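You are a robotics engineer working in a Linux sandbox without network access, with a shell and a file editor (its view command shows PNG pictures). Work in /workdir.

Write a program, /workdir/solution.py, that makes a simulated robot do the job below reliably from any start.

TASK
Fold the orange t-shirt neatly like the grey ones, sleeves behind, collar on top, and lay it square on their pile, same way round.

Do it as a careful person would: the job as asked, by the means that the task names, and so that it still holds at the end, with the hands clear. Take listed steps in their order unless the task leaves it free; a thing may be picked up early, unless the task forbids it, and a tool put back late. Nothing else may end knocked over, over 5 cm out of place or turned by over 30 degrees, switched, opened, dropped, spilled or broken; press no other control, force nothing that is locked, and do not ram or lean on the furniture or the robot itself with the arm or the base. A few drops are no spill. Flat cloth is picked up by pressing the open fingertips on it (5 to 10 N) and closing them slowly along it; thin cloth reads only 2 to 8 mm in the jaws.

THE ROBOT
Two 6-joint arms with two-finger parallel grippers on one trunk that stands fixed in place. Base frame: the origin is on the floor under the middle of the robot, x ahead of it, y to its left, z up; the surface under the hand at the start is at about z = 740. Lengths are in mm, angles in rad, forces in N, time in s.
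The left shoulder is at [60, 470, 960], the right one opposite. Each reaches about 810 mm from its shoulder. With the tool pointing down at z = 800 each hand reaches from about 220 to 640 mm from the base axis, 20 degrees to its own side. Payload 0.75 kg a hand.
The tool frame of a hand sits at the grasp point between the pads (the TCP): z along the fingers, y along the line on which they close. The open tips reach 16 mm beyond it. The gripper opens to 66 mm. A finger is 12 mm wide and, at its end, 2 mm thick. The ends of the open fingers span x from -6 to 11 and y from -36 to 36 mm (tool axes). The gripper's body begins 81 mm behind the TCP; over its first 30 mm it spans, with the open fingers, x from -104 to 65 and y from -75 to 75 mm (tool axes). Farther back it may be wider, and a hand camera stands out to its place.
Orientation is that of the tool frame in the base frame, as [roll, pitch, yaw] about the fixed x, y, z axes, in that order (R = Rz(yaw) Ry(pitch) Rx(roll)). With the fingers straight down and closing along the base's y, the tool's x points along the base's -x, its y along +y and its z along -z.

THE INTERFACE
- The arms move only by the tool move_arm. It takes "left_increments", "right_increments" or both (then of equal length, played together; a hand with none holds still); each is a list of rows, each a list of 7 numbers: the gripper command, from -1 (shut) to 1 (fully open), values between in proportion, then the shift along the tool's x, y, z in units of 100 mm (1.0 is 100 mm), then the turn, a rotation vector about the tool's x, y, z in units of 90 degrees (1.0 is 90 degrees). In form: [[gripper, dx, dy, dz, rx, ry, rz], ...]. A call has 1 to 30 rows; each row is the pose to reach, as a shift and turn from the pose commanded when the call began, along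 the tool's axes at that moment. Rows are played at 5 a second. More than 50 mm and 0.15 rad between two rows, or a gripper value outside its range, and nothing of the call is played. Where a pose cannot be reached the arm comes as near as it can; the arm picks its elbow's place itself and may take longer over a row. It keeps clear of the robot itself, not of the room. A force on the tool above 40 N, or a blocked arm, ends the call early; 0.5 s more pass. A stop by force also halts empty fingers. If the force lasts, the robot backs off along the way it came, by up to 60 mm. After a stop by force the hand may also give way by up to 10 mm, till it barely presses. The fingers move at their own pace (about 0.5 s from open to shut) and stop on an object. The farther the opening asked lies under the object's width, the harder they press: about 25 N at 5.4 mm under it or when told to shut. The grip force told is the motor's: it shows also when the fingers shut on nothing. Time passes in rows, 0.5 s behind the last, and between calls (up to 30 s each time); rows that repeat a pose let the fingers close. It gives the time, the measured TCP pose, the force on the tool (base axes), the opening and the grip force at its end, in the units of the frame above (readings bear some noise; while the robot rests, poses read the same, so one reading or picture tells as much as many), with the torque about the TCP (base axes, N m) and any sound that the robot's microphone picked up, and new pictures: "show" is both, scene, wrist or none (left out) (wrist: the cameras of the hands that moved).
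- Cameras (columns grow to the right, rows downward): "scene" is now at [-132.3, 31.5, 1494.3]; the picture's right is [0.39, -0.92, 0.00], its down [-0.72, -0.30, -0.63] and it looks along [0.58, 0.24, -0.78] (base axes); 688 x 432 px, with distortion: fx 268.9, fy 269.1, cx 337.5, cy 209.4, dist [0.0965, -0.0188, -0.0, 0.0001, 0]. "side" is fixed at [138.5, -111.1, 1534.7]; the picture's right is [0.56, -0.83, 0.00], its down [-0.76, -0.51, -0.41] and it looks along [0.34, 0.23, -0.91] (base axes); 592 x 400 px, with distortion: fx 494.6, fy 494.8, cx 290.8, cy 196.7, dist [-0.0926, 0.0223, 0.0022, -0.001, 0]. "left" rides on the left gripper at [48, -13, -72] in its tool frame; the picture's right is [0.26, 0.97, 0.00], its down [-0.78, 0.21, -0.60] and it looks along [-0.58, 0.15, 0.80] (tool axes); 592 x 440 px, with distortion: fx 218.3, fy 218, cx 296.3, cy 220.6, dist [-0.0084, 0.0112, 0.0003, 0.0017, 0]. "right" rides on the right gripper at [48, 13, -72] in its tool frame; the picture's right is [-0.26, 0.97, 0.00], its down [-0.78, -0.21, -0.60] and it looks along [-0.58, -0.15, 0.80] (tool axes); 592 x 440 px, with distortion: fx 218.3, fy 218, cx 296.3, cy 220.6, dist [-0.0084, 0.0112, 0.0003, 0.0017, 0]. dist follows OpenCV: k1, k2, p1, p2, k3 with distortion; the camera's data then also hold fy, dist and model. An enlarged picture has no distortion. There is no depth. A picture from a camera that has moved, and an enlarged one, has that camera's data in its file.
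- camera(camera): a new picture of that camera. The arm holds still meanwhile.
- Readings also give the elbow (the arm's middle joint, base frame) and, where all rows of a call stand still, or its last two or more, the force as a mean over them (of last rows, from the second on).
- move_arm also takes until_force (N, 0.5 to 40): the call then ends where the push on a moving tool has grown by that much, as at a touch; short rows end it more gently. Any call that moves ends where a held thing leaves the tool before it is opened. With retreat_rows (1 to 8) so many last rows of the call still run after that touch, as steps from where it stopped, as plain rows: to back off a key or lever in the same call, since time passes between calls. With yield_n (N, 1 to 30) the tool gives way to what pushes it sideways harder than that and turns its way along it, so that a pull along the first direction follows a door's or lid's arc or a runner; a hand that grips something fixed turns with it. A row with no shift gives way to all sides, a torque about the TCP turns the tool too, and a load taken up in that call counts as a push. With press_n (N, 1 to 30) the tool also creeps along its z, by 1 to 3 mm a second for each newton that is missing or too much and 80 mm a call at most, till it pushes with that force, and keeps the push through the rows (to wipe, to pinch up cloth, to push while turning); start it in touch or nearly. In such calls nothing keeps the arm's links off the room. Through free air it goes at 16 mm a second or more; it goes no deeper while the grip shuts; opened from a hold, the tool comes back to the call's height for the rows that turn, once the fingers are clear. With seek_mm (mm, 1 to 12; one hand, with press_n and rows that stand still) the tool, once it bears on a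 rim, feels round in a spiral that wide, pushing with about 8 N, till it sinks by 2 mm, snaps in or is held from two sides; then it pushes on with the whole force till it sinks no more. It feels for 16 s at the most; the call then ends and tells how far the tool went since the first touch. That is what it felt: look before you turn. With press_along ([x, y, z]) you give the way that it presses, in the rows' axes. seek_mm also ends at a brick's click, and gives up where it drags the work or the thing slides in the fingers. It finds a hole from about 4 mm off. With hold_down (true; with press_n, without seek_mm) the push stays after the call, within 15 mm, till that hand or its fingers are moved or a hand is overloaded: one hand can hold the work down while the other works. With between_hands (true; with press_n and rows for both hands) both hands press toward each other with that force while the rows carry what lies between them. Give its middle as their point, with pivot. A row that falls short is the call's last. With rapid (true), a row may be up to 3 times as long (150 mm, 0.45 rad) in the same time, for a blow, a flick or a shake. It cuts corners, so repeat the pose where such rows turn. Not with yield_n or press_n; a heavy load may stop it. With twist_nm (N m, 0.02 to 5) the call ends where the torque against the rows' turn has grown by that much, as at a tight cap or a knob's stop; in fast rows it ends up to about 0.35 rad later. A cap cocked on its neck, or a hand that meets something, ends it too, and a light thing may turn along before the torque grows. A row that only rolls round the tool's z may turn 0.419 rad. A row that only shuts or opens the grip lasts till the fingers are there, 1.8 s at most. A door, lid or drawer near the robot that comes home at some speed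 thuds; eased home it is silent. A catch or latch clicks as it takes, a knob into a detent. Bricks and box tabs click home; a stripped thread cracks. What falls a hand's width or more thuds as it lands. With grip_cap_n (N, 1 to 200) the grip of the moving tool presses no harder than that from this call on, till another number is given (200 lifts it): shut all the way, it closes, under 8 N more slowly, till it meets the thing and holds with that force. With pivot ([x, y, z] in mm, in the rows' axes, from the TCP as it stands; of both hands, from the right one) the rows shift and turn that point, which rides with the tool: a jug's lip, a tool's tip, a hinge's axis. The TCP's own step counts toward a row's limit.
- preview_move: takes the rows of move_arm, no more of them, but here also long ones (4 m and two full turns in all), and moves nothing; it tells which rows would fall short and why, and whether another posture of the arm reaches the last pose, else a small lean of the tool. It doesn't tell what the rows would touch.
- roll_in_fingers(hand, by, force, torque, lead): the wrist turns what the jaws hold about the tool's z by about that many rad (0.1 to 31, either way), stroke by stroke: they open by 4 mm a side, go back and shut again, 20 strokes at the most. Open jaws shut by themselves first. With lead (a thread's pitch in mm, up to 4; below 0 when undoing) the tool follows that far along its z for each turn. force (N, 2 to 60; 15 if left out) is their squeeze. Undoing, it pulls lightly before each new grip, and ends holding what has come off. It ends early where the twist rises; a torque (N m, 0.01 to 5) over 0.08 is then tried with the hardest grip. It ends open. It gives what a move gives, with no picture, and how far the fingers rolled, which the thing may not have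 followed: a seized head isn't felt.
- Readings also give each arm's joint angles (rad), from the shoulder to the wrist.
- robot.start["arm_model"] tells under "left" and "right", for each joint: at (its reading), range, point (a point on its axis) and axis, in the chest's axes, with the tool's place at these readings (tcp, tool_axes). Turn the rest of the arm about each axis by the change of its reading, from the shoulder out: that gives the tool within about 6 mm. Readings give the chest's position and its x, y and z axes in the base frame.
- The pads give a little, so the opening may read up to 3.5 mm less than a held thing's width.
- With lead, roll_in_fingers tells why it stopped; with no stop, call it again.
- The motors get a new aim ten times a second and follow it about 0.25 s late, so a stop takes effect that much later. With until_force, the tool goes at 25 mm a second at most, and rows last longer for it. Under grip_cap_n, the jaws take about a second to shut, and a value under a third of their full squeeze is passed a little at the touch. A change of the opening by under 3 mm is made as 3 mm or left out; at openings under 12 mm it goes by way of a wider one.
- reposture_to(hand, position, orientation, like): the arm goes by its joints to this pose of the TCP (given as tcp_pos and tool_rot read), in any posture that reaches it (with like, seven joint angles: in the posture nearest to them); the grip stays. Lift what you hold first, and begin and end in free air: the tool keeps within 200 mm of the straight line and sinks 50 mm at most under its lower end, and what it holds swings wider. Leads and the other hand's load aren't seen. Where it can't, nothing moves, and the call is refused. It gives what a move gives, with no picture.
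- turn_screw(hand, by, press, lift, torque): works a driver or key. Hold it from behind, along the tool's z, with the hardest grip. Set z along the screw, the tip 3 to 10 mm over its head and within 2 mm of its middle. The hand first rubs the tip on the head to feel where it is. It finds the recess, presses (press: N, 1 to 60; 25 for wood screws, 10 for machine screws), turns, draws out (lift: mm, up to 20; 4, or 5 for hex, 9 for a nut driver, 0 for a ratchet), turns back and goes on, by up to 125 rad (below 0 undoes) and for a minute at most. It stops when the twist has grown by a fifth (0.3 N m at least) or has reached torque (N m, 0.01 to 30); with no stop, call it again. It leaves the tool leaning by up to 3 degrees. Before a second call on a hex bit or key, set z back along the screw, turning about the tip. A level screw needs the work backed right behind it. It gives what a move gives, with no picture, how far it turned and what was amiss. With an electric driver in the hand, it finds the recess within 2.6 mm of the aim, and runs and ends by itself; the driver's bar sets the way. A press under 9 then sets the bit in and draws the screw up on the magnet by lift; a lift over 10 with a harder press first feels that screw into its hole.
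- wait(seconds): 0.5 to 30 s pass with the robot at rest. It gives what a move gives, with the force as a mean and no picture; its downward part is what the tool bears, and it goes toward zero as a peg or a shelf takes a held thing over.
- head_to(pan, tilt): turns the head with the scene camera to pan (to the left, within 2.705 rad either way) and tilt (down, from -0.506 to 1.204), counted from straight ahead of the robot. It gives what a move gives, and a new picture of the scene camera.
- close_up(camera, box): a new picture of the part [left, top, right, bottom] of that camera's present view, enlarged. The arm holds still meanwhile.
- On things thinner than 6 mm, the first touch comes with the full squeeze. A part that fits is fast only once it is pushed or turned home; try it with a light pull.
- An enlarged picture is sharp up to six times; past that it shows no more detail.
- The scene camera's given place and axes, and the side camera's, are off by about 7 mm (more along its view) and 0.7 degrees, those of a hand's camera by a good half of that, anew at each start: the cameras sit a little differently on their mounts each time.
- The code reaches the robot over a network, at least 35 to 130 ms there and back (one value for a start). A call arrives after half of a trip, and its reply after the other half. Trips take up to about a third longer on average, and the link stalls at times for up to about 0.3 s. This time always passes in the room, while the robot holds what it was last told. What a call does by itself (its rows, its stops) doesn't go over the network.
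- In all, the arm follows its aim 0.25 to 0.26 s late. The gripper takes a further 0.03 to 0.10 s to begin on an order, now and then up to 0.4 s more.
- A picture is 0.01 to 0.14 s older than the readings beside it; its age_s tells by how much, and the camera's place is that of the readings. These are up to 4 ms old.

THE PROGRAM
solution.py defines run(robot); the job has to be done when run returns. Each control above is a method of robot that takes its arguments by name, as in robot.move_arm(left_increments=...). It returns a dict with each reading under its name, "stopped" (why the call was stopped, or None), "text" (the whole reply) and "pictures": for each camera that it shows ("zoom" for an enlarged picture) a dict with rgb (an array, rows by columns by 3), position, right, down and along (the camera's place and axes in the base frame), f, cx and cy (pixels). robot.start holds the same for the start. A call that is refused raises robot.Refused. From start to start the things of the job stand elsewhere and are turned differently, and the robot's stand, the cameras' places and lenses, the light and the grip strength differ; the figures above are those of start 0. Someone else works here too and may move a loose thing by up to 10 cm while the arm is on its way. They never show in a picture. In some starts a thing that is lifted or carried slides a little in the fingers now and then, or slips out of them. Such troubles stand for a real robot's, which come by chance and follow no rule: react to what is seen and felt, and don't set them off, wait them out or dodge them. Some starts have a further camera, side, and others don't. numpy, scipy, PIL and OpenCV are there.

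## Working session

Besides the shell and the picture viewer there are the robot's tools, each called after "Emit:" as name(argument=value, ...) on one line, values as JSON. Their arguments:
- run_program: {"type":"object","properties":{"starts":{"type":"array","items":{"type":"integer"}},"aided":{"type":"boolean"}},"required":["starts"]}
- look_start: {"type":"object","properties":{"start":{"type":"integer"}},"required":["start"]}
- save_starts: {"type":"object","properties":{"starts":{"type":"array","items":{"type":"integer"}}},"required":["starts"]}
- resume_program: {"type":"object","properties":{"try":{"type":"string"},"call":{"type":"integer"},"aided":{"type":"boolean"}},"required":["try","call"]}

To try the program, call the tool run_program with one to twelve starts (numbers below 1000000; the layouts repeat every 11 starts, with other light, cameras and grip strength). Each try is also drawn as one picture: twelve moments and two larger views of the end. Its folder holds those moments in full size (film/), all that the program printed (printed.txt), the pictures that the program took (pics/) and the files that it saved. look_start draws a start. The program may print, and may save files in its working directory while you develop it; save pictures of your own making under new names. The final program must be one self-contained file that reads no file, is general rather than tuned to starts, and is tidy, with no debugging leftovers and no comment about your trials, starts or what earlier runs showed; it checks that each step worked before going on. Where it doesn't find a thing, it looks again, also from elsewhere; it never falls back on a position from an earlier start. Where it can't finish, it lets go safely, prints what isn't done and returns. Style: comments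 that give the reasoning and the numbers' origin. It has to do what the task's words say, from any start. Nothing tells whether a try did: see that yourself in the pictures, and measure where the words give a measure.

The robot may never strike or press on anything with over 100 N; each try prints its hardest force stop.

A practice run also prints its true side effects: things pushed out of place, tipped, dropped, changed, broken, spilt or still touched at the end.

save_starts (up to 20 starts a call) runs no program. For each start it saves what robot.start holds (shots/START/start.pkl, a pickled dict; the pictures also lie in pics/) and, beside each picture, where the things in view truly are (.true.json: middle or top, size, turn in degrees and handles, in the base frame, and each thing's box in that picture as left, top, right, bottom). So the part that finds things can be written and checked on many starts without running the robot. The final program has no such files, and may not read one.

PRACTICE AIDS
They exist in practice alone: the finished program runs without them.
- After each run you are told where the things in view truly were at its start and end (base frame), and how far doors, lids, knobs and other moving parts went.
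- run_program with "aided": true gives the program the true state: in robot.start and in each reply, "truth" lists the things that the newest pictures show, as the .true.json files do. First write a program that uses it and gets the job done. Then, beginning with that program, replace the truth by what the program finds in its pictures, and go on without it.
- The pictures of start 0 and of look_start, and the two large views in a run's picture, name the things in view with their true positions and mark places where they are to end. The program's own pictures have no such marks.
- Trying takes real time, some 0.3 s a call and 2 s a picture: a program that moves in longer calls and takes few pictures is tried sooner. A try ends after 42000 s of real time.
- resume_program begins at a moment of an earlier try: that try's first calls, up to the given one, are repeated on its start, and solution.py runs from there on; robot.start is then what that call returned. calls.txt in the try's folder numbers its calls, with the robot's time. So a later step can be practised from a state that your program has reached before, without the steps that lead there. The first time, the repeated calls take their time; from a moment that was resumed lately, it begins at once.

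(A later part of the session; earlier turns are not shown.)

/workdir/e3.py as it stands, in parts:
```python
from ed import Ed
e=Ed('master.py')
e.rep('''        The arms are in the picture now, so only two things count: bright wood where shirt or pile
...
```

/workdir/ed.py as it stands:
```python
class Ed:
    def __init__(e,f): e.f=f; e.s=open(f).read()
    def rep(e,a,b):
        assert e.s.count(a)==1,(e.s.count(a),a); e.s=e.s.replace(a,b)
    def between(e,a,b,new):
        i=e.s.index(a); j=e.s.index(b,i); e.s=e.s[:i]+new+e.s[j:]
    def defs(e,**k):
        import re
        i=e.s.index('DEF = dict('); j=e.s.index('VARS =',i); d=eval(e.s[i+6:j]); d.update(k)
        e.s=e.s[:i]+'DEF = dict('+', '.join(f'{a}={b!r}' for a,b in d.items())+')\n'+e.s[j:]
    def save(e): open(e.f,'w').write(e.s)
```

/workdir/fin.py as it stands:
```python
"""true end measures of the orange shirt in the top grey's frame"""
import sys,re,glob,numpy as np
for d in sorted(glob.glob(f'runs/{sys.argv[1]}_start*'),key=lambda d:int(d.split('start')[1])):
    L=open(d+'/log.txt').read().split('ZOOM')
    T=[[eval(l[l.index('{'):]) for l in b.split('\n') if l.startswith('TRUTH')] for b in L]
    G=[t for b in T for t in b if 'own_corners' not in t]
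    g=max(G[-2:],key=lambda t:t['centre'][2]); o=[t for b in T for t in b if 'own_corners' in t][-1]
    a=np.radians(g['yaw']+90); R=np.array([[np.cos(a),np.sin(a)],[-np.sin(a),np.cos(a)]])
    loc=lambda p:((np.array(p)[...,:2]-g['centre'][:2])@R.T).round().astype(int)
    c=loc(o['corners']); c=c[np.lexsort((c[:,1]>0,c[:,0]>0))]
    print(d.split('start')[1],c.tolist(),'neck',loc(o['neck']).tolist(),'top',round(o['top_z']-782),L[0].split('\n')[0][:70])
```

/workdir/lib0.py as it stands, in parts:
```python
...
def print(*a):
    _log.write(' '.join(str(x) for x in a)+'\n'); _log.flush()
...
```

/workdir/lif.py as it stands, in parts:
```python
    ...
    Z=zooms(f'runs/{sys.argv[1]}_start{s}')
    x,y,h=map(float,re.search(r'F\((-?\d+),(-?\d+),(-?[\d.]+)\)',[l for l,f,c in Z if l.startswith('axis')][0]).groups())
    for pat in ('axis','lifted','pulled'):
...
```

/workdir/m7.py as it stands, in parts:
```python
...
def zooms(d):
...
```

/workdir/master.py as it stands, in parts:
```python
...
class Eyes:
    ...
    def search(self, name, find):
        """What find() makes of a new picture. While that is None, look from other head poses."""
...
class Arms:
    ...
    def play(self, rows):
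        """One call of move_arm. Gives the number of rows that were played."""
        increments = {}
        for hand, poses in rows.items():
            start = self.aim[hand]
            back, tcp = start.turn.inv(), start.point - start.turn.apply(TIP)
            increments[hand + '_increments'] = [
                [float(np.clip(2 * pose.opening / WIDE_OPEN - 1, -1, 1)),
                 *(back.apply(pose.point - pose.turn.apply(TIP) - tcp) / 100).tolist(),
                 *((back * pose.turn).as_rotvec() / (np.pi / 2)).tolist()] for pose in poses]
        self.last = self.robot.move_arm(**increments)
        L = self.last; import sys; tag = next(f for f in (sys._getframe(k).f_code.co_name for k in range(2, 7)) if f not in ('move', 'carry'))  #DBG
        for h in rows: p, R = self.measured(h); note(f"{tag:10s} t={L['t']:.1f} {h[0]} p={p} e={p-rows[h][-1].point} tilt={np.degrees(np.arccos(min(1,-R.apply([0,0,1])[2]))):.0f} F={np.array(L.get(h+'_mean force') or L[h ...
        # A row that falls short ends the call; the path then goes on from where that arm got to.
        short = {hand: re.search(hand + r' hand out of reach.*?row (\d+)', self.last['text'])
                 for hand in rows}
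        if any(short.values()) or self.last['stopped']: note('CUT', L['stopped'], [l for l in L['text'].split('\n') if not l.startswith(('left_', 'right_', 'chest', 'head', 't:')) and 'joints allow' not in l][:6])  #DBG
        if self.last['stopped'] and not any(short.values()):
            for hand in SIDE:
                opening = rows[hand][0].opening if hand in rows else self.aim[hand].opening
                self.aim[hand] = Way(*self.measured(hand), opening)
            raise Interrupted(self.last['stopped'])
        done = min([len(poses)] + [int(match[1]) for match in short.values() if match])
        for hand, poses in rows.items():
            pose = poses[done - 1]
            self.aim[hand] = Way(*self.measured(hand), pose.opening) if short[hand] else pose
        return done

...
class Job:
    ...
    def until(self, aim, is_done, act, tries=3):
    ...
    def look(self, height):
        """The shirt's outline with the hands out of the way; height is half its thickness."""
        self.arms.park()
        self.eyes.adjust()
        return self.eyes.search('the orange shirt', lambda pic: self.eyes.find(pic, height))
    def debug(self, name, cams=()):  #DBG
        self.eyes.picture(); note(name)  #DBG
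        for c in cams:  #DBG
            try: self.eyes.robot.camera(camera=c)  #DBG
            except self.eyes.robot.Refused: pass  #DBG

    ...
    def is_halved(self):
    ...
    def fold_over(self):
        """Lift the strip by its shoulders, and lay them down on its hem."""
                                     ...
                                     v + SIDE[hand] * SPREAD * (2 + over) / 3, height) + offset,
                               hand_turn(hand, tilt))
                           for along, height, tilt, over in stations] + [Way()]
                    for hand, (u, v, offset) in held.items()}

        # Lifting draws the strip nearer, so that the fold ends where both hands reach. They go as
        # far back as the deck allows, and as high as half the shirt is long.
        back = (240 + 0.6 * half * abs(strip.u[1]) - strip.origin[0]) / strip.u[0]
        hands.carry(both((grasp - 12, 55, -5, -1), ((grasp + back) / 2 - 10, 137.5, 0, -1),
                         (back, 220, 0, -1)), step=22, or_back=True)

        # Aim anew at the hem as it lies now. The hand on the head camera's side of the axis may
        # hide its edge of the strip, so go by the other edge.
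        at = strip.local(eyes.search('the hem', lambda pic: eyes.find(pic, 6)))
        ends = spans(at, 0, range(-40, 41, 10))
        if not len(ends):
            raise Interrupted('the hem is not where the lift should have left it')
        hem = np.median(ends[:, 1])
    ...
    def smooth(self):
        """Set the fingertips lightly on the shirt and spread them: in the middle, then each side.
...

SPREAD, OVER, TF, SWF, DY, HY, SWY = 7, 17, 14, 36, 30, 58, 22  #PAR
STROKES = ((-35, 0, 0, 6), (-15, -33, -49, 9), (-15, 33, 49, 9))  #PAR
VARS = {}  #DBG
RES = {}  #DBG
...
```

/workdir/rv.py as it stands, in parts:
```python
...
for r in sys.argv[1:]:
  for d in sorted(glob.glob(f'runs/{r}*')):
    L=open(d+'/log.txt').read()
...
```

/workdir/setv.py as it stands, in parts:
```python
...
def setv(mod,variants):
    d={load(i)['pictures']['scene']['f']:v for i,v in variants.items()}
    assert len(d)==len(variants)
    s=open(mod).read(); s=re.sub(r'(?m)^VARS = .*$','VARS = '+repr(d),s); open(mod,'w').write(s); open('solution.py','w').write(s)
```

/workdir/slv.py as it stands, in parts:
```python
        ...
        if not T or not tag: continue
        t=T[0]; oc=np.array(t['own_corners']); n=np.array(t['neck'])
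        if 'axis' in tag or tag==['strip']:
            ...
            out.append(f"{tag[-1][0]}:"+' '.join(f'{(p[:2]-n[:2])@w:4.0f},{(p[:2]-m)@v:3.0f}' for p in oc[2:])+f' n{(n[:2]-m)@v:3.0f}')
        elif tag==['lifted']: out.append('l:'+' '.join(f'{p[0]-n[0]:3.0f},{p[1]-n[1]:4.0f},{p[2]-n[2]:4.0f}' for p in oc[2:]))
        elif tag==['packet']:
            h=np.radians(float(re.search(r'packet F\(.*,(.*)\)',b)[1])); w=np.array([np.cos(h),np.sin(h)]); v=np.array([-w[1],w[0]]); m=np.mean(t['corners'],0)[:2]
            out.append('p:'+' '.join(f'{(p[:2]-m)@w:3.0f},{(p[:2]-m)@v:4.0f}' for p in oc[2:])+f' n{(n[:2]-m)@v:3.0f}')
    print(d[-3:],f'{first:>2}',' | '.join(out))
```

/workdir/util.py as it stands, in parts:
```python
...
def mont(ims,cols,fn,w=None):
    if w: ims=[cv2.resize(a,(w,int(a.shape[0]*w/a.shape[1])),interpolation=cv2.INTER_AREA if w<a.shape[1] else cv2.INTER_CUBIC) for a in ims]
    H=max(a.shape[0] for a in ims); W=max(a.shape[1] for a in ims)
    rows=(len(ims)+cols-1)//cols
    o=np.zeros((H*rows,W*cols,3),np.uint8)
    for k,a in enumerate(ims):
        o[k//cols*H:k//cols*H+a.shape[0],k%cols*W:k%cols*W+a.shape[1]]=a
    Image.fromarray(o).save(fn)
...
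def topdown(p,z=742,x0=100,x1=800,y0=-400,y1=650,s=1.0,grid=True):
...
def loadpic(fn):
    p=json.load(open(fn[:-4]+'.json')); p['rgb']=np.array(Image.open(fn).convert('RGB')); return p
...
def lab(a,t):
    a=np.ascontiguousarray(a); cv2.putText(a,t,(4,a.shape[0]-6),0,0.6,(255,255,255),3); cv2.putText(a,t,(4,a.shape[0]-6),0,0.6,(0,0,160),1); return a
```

```bash
cd /workdir; cat > res.py <<'E'
"""res.py TRY code 'dict' : writes solution.py for a resume"""
import sys,re
t,fr,v=sys.argv[1:4]
L=open(f'runs/{t}/log.txt').read().split('\n')
g=lambda p:[l for l in L if l.startswith(p)]
m=re.search(r'F\((-?\d+),(-?\d+),(-?[\d.]+)\) ([\d.]+)',g('shirt')[0])
R=dict(v=eval('dict('+v+')'),orange=float(g('colours')[0].split()[-1]),shirt=[float(a) for a in m.groups()],
       aside=[float(a) for a in re.findall(r'-?[\d.]+',g('aside')[-2])])
C={'fold':"job.look(6); job.fold_over(); job.is_halved(); job.debug('end')",
   'foldall':"job.look(6); job.fold_over(); job.is_halved(); job.until('p', job.is_on_pile, job.put_on_pile); job.smooth(); job.look(54); job.debug('end')",
   'pile':"job.is_halved(); job.until('p', job.is_on_pile, job.put_on_pile); job.smooth(); job.look(54); job.debug('end')"}
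R['from']=C.get(fr,fr)
s=open('master.py').read(); s=re.sub(r'(?m)^RES = .*$',lambda m:'RES = '+repr(R),s); s=re.sub(r'(?m)^VARS = .*$','VARS = {}',s); open('solution.py','w').write(s)
E
sed -i "s/if f not in ('move', 'carry'))/if f not in ('move', 'carry', 'play', '<genexpr>'))/" master.py
for s in 198 200; do grep -n -E "^(strip|axis|lifted|   hem|packet)" runs/032_start$s/log.txt; grep -B3 -A2 "^strip" runs/032_start$s/log.txt | grep ' t=' | cut -c1-60;  done; sed -n 55,85p runs/032_start198/calls.txt | cut -c1-100; python slv.py 032; cat lif.py
```

```text
123:strip F(486,57,5.5) 440x190
157:strip F(497,-51,168.5) 448x187
163:packet F(491,-49,-11.5) 444x187
164:axis F(279,5,-13.5) 202 180
193:lifted F(279,5,-13.5)
194:   hem 237 -4 1 [-92.4  86.4] grasp 55
211:packet F(417,-33,-13.0) 219x196
play       t=70.0 l p=[618.4  68.9 777.4] e=[ 3.3 -0.8  6.3]
play       t=70.0 r p=[379.  -0. 776.] e=[-2.   3.   4.8] ti
122:strip F(493,-64,-5.5) 436x195
159:strip F(505,46,-173.5) 438x191
165:packet F(500,46,6.5) 435x190
166:axis F(287,21,7.2) 201 185
194:lifted F(287,21,7.2)
195:   hem 219 1 -1 [-91.7  93.8] grasp 57
212:packet F(403,36,6.5) 222x195
play       t=86.0 l p=[390.1  -3.4 777.3] e=[1.7 0.1 6.1] ti
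play       t=86.0 r p=[621.7 -76.4 770.9] e=[-0.8 -0.2 -0.2]
55 86.4 s move_arm
56 87.7 s move_arm
57 91.9 s move_arm
58 92.0 s close_up
59 92.2 s close_up
60 96.5 s move_arm
61 96.5 s close_up
62 96.8 s camera
63 96.8 s camera
64 98.4 s move_arm
65 99.6 s move_arm
66 100.7 s move_arm
67 101.9 s move_arm
68 103.0 s move_arm
69 103.1 s camera
70 103.2 s camera
71 106.6 s move_arm
72 109.8 s move_arm
73 109.9 s close_up
74 114.3 s move_arm
75 114.3 s close_up
76 118.6 s move_arm
77 121.9 s move_arm
78 122.0 s close_up
79 122.2 s close_up
80 126.7 s move_arm
81 126.7 s close_up
82 128.5 s move_arm
83 134.3 s move_arm
84 135.4 s move_arm
85 139.8 s move_arm
194  1 s: -95,-27 -115, 53 n-14 | s: -91,-28 -108, 56 n-10 | p: -91,-28 -108, 56 n-10 | l: 33,  17, -43  60, -57, -61 | p: 24,  29 -14, -12 n 16
195  1 s:-101,-37 -101, 27 n  0 | s: -98,-39  -99, 28 n  1 | p: -98,-39  -99, 28 n  1 | l: 22,  41, -59  46, -10, -63 | p:  5,  21 -12,   2 n -4
196 -1 s: -98,-53 -108, 38 n -4 | s: -94,-53 -107, 39 n -5 | p: -94,-53 -107, 39 n -5 | l: 46,  31, -40  38, -55, -58 | p: 20,  37   2, -41 n  3
197  1 s:-102,-43 -103, 42 n -1 | s: -97,-44  -89, 45 n  2 | p: -97,-44  -89, 45 n  2 | l: 24,  40, -51  64,  73,-104 | p: 15,  24  -3,  89 n -1
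198 -1 s: -86,-42  -86, 36 n  6 | s: -83,-43  -80, 35 n  0 | p: -83,-43  -80, 35 n  0 | l: 42, -99,-110  15, -33, -53 | p:-25,-108  -6,  40 n  3
199 -1 s: -87,-38  -95, 26 n  9 | s: -85,-39  -94, 26 n  9 | p: -85,-39  -94, 26 n  9 | l: 59,  37, -42  43, -11, -49 | p: 33,  30  19,  -9 n-11
200  1 s: -92,-38  -88, 26 n  4 | s: -90,-40  -84, 30 n  6 | p: -90,-40  -84, 30 n  6 | l: 21,  50, -57  59, 113, -90 | p: 19,  35 -28,  98 n -9
201 -1 s: -89,-39 -110, 44 n -6 | s: -89,-38 -106, 47 n -8 | p: -89,-38 -106, 47 n -8 | l: 39,  15, -50  27, -53, -75 | p: 20, -39  -1, -40 n 13
202 -1 s: -79,-33 -111, 36 n -8 | s: -76,-33 -106, 39 n -8 | p: -76,-33 -106, 39 n -8 | l: 36,  16, -35  39, -53, -63 | p: 39,  26   6, -38 n 15
203 -1 s:-110,-55 -101, 42 n 10 | s:-108,-55  -99, 45 n  9 | p:-108,-55  -99, 45 n  9 | l: 55,  56, -68  35, -27, -51 | p:  2,  41  10, -37 n-19
204 -1 s: -89,-38  -92, 33 n  2 | s: -89,-37  -90, 33 n  1 | p: -89,-37  -90, 33 n  1 | l: 36,  21, -42  24, -27, -48 | p: 27,   5   1, -16 n -2
205  1 s:-100, -4 -123, 37 n-33 | s: -99,  0 -110, 44 n-24 | p: -99,  0 -110, 44 n-24 | l: 43, -30, -46  69, -55, -65 | p: 28,  -2 -52,  95 n 26
import sys,os,re
os.chdir('/workdir'); sys.path.insert(0,'/workdir')
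from util import *
from m7 import zooms
ims=[]
for s in sys.argv[2].split(','):
    Z=zooms(f'runs/{sys.argv[1]}_start{s}')
    x,y,h=map(float,re.search(r'F\((-?\d+),(-?\d+),(-?[\d.]+)\)',[l for l,f,c in Z if l.startswith('axis')][0]).groups())
    for pat in ('axis','lifted','pulled'):
      for l,f,c in Z:
        if l.startswith(pat):
            a=topdown(loadpic(f),z=747,x0=240,x1=640 if pat!='axis' else 740,y0=y-170+h*3,y1=y+170+h*3,s=0.88 if pat!='axis' else 0.704,grid=False); k=0.88 if pat!='axis' else 0.704; X=640 if pat!='axis' else 740
            P=lambda u,v:(int((y+170+h*3-(y+u*np.sin(np.radians(h))+v*np.cos(np.radians(h))))*k),int((X-(x+u*np.cos(np.radians(h))-v*np.sin(np.radians(h))))*k))
            a=np.ascontiguousarray(a)
            for v in (-90,0,90): cv2.line(a,P(0,v),P(450,v),(0,255,255),1)
            ims.append(lab(a,str(s)+pat)); break
mont(ims,6,'tmp/a.png')
```

```bash
cd /workdir; cat > e.py <<'E'
from ed import Ed
e=Ed('master.py')
e.rep("""((grasp + back) / 2 - 10, 137.5, 0, -1),
                         (back, 220, 0, -1))""","""((grasp + back) / 2 - 10, (55 + LIFT) / 2, 0, -1),
                         (back, LIFT, 0, -1))""")
e.rep("SPREAD, OVER, TF, SWF, DY, HY, SWY = 7, 17, 14, 36, 30, 58, 22  #PAR","SPREAD, OVER, TF, SWF, DY, HY, SWY = 7, 17, 14, 36, 30, 58, 22  #PAR\nLIFT = 165  #PAR")
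e.save()
E
python e.py; for s in 197 200; do grep -n "close_up" runs/032_start$s/calls.txt | sed -n 8,22p | tr '\n' ';'; echo; grep -B8 "^packet" runs/032_start$s/log.txt | grep ' t=' | head -2| cut -c1-30; done; python res.py 032_start198 fold ''
```

```text
29:29 44.0 s close_up;31:31 48.7 s close_up;44:44 74.1 s close_up;45:45 74.4 s close_up;47:47 79.4 s close_up;61:61 105.3 s close_up;62:62 105.6 s close_up;64:64 109.8 s close_up;75:75 122.2 s close_up;77:77 126.7 s close_up;80:80 134.7 s close_up;81:81 135.0 s close_up;83:83 139.4 s close_up;89:89 153.5 s close_up;91:91 157.7 s close_up;
play       t=131.4 r p=[549.3 
play       t=134.6 l p=[331.9 
28:28 49.9 s close_up;30:30 54.6 s close_up;43:43 80.9 s close_up;44:44 81.2 s close_up;46:46 86.2 s close_up;61:61 113.9 s close_up;62:62 114.2 s close_up;64:64 118.6 s close_up;75:75 131.9 s close_up;77:77 136.5 s close_up;80:80 144.6 s close_up;81:81 144.9 s close_up;83:83 149.2 s close_up;89:89 164.3 s close_up;91:91 168.4 s close_up;
play       t=140.9 r p=[528.4 
play       t=144.3 l p=[330.2 
```

Emit:
resume_program(try="032_start198", call=57, aided=true)

```text
start 198: the program ran to its end; ended at 120 s after 20 calls; force stops 0; side effects: none; picture: runs/033_start198/film.png
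truly, at the start (base frame, mm): orange t-shirt middle [443.0, 36.0, 742.0], its own corners (two of the hem, then the upper outer ends) [[205.0, -121.0, 742.0], [218.0, 211.0, 742.0], [568.0, 283.0, 743.0], [548.0, -221.0, 743.0]], the middle of its top edge [646.0, 28.0, 742.0], 100% lying open; folded grey t-shirt middle [369.0, 414.0, 771.0], turned -87.0 degrees; folded grey t-shirt middle [380.0, 419.0, 750.0], turned -90.0 degrees
truly, at the end (base frame, mm): orange t-shirt middle [462.0, -24.0, 753.0], its own corners (two of the hem, then the upper outer ends) [[551.0, -11.0, 748.0], [536.0, -64.0, 749.0], [489.0, -25.0, 745.0], [488.0, -57.0, 764.0]], the middle of its top edge [554.0, -37.0, 748.0], 28% lying open; folded grey t-shirt middle [369.0, 414.0, 771.0], turned -87.0 degrees; folded grey t-shirt middle [380.0, 419.0, 750.0], turned -90.0 degrees
```

```bash
cd /workdir; grep -v -E "^(TRUTH|ZOOM)" runs/033_start198/log.txt | cut -c1-130; cat > fv.py <<'E'
"""fv.py runs : the zooms of the half fold"""
import sys,re
from util import *
from m7 import zooms
ims=[]
for r in sys.argv[1:]:
  for d in sorted(glob.glob(f'runs/{r}*')):
    Z=zooms(d); x,y,h=map(float,re.search(r'F\((-?\d+),(-?\d+),(-?[\d.]+)\)',[l for l,f,c in Z if l.startswith('axis')][0]).groups())
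    B=open(d+'/log.txt').read().split('ZOOM'); out=[]
    for b in B:
        T=[eval(l[l.index('{'):]) for l in b.split('\n') if l.startswith('TRUTH o')]
        tag=[k for k in('lifted','packet') if '\n'+k in b]
        if not T or not tag or '\naxis' in b: continue
        t=T[0]; oc=np.array(t['own_corners']); n=np.array(t['neck'])
        if tag==['lifted']: out.append('l:'+' '.join(f'{p[0]-n[0]:3.0f},{p[1]-n[1]:4.0f},{p[2]-n[2]:4.0f}' for p in oc[2:]))
        elif tag==['packet']:
            hh=np.radians(float(re.search(r'packet F\(.*,(.*)\)',b)[1])); w=np.array([np.cos(hh),np.sin(hh)]); v=np.array([-w[1],w[0]]); m=np.mean(t['corners'],0)[:2]
            out.append('p:'+' '.join(f'{(p[:2]-m)@w:3.0f},{(p[:2]-m)@v:4.0f}' for p in oc)+f' n{(n[:2]-m)@w:3.0f},{(n[:2]-m)@v:3.0f} '+re.search(r'packet F\(.*\) (.*)',b)[1])
    print(d[5:],' | '.join(out))
    for pat in ('axis','lifted','pulled','packet'):
        F=[f for l,f,c in Z if l.startswith(pat)]
        if not F: continue
        X=740 if pat=='axis' else 680; yy=y+h*3
        ims.append(lab(topdown(loadpic(F[-1]),z=750,x0=X-500 if pat=='axis' else 180,x1=X,y0=yy-220,y1=yy+220,s=1.0,grid=False),d[5:]+' '+pat))
mont(ims,4,'tmp/a.png')
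E
python fv.py 032_start198 033
```

```text
{}
aside [-23.  -13.5   0. ]
axis F(279,3,-13.5) 202 180
hover      t=97.5 l p=[323.5  75.4 778.7] e=[ 2.4 -2.2  5.1] tilt=28 F=[ 0.7 -1.   2.7] w=59.7 ff=0.1
hover      t=97.5 r p=[283.8 -81.3 776.9] e=[1.1 0.7 3.3] tilt=29 F=[-1.6 -1.8  3.1] w=60.1 ff=0.0
   changed 0
   offset left 2 3 0.982 12099
   offset right 0 1 0.99 11770
press      t=99.6 l p=[322.8  78.1 748.4] e=[ 1.2 -3.9  5.4] tilt=29 F=[0.5 0.  2.3] w=59.7 ff=0.0
press      t=99.6 r p=[282.3 -80.2 747.2] e=[0.3 1.2 3.2] tilt=29 F=[-1.6 -3.3  3.3] w=60.1 ff=0.0
trim       t=100.8 l p=[322.4  78.6 744.5] e=[ 0.8 -3.4  5.6] tilt=29 F=[-0.8  1.   2.6] w=59.7 ff=0.1
trim       t=100.8 r p=[282.3 -79.8 745.5] e=[0.3 1.6 4.8] tilt=29 F=[-3.4 -7.2  9.5] w=60.1 ff=0.1
trim       t=101.9 l p=[322.7  78.9 741.4] e=[ 1.1 -3.1  6.4] tilt=29 F=[-2.4  3.8  7.3] w=60.1 ff=0.8
   offset left -1 0 0.988 11111
   miss left [-2.6 -1.2  0. ]
   offset right 0 0 0.991 10743
   miss right [ 0.2 -2.4  0. ]
pinch      t=105.5 l p=[351.4  72.7 763.7] e=[-2.4 -1.5 -6.7] tilt=28 F=[ 4.6 -4.9 -4.2] w=5.0 ff=26.8
pinch      t=105.5 r p=[311.3 -87.5 770. ] e=[-2.8  1.6 -6. ] tilt=28 F=[ 1.1  2.4 -4.9] w=5.0 ff=28.9
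fold_over  t=108.1 l p=[271.7  91.3 901.7] e=[-0.5 -2.1 -4.3] tilt=28 F=[ 4.9 -6.4 -2.1] w=5.0 ff=26.2
fold_over  t=108.1 r p=[228.3 -70.7 899.2] e=[-2.5 -1.1 -6.8] tilt=27 F=[ 0.6  2.  -5. ] w=4.6 ff=29.0
lifted F(279,3,-13.5)
   hem 284 9 1 [-18.9  99.4] grasp 55
fold_over  t=112.5 l p=[531.6  41.  772.2] e=[-4.2 -4.6  1.2] tilt=35 F=[-10.4   4.4   2.7] w=5.0 ff=26.2
fold_over  t=112.5 r p=[ 503.4 -123.8  774.1] e=[-1.6  5.5  3.1] tilt=31 F=[-7.2 -1.9  1.6] w=4.6 ff=28.4
pulled
release    t=115.9 l p=[580.7  79.3 896.5] e=[ -0.1   1.2 -22.5] tilt=42 F=[ 1.9 -1.7 -3.6] w=25.7 ff=0.1
release    t=115.9 r p=[ 543.3 -167.8  902. ] e=[ -5.2   3.7 -20. ] tilt=32 F=[ 1.2  0.5 -2.9] w=25.7 ff=0.0
park       t=119.2 l p=[332.4 535.5 991.8] e=[ 2.4 -4.5 -8.2] tilt=1 F=[ 3.2  0.6 -1.2] w=65.7 ff=0.2
park       t=119.2 r p=[ 331.4 -438.   995.6] e=[ 1.4  2.  -4.4] tilt=1 F=[5.3 0.9 1.7] w=65.7 ff=0.1
aside [-23.5 -13.5   0. ]
packet F(462,-29,-10.0) 224x197
end
032_start198 l: 42, -99,-110  15, -33, -53 | p: 80,  33  79, -22 -25,-108  -6,  40 n 88,  3 219x196
033_start198 l: 57,  27, -37  20, -32, -46 | p: 79,  31  73, -24  20,   6  25, -25 n 86,  6 224x197
```

View /workdir/tmp/a.png

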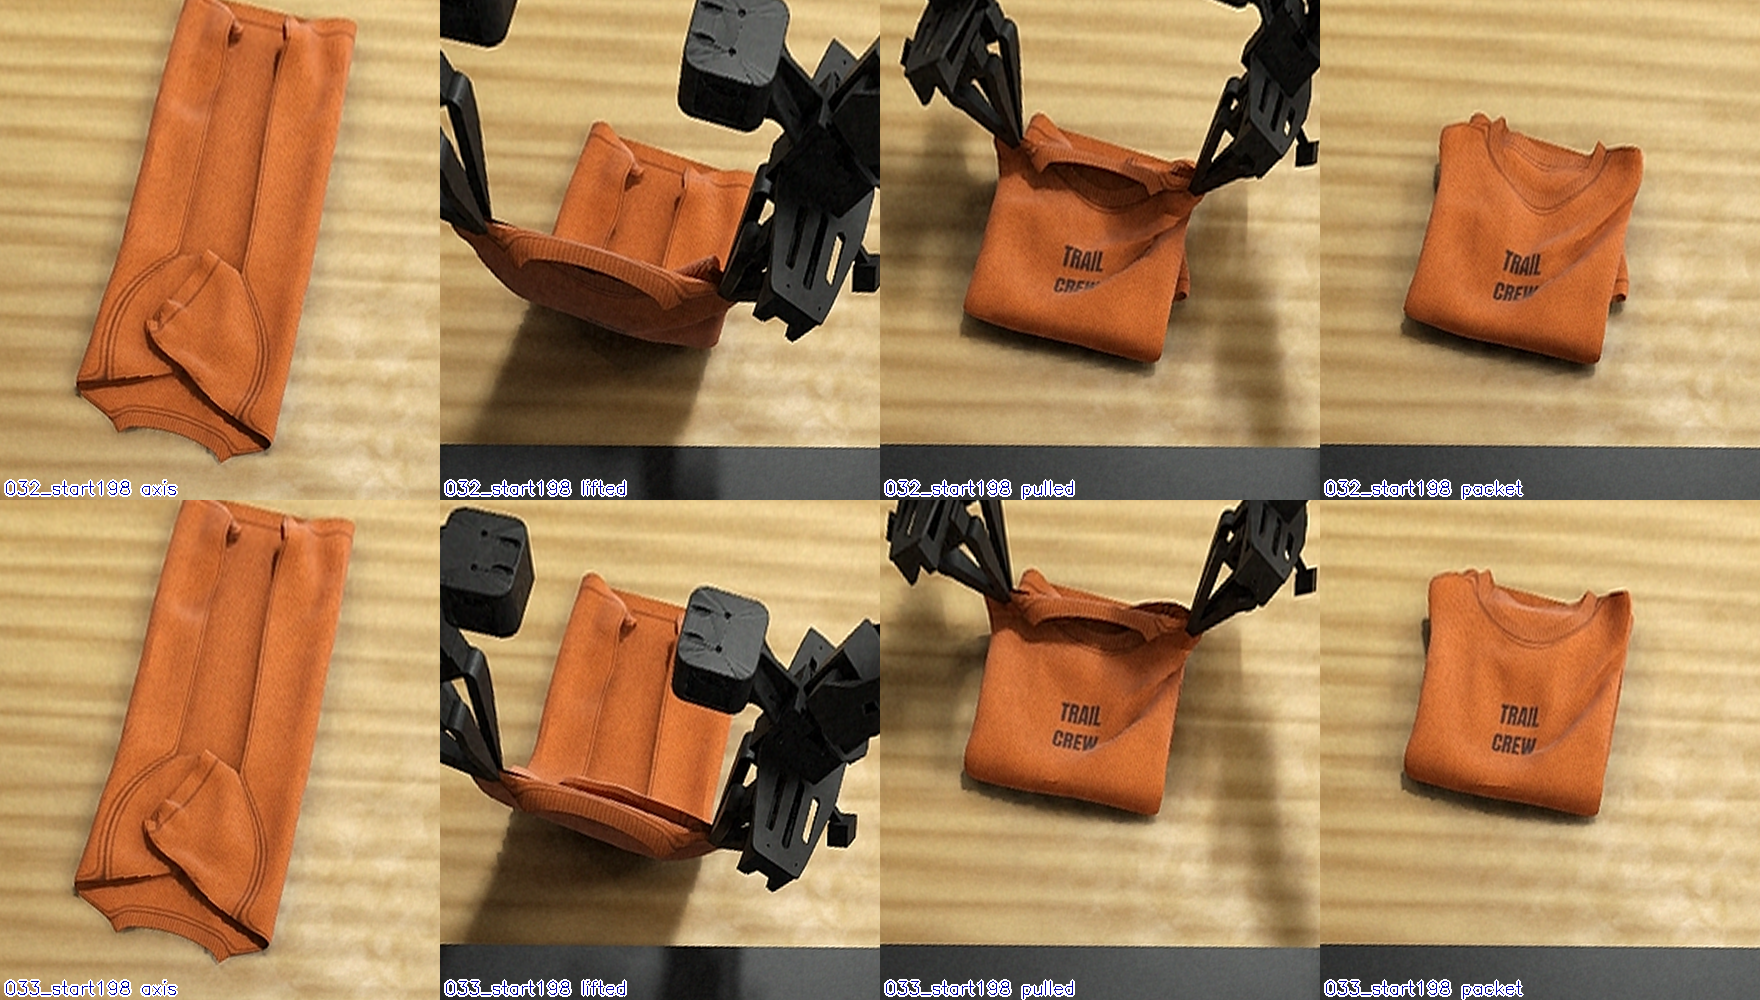

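```bash
cd /workdir; python m7.py 032 all 'placed:-1:800,final:-1:800' 145,135 6 tmp/a.png 1980; python fin.py 032; grep -h "^final" runs/032_*/log.txt
```

```text
194 [[-110, -82], [-97, 96], [81, -114], [110, 81]] neck [89, -3] top 44 {'STROKES': ((-62, 0, 0, 6), (-18, 0, 0, 6), (-8, -33, -49, 9), (-8, 3
195 [[-108, -97], [-116, 82], [90, -109], [89, 90]] neck [81, -15] top 36 {}
196 [[-97, -90], [-104, 89], [101, -88], [105, 89]] neck [96, 5] top 33 {'STROKES': ((-62, 0, 0, 6), (-18, 0, 0, 6), (-8, -33, -49, 9), (-8, 3
197 [[-105, -90], [-102, 90], [99, -95], [100, 94]] neck [96, -4] top 33 {}
198 [[-120, -102], [-112, 90], [88, -106], [103, 76]] neck [77, -7] top 35 {'STROKES': ((-62, 0, 0, 6), (-18, 0, 0, 6), (-8, -33, -49, 9), (-8, 3
199 [[-113, -97], [-108, 89], [80, -109], [70, 101]] neck [86, -9] top 37 {}
200 [[-105, -87], [-111, 97], [106, -80], [99, 93]] neck [88, 18] top 35 {'STROKES': ((-62, 0, 0, 6), (-18, 0, 0, 6), (-8, -33, -49, 9), (-8, 3
201 [[-100, -94], [-112, 84], [101, -90], [99, 105]] neck [82, 27] top 35 {'STROKES': ((-62, 0, 0, 6), (-18, 0, 0, 6), (-8, -33, -49, 9), (-8, 3
202 [[-115, -85], [-107, 96], [84, -103], [104, 86]] neck [84, 23] top 40 {}
203 [[-107, -92], [-120, 92], [98, -94], [84, 101]] neck [85, -10] top 36 {}
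204 [[-113, -96], [-108, 94], [71, -127], [80, 96]] neck [89, -13] top 36 {}
205 [[-118, -80], [-95, 106], [71, -109], [92, 97]] neck [90, 20] top 33 {}
final F(335,368,-3.0) 212x203 [-0.9 -3.9] -5.923236158402904
final F(335,360,5.5) 214x216 [-4.8 -3.5] 1.9837723818970643
final F(359,459,6.5) 216x193 [5.  1.4] 2.353570175623819
final F(327,377,-0.5) 214x219 [-3.6  5.6] -1.7244465530632167
final F(355,403,0.5) 223x219 [-7.6 -4. ] -1.2770950484650594
final F(353,463,1.5) 216x218 [-7.   2.7] -0.8598128340270459
final F(358,378,4.5) 218x220 [-0.8 19.8] 2.344282472934989
final F(323,432,4.0) 216x211 [0.6 8.3] 2.855237065861158
final F(366,425,-0.5) 213x218 [-3.6  6.1] -2.968563433439609
final F(316,410,2.0) 214x205 [-5.5  0.8] 2.473967186149423
final F(368,465,-3.0) 217x223 [-2.7 -8.3] -5.173633812452094
final F(334,379,-3.0) 209x216 [-2.8  3.6] -5.415441020823309
```

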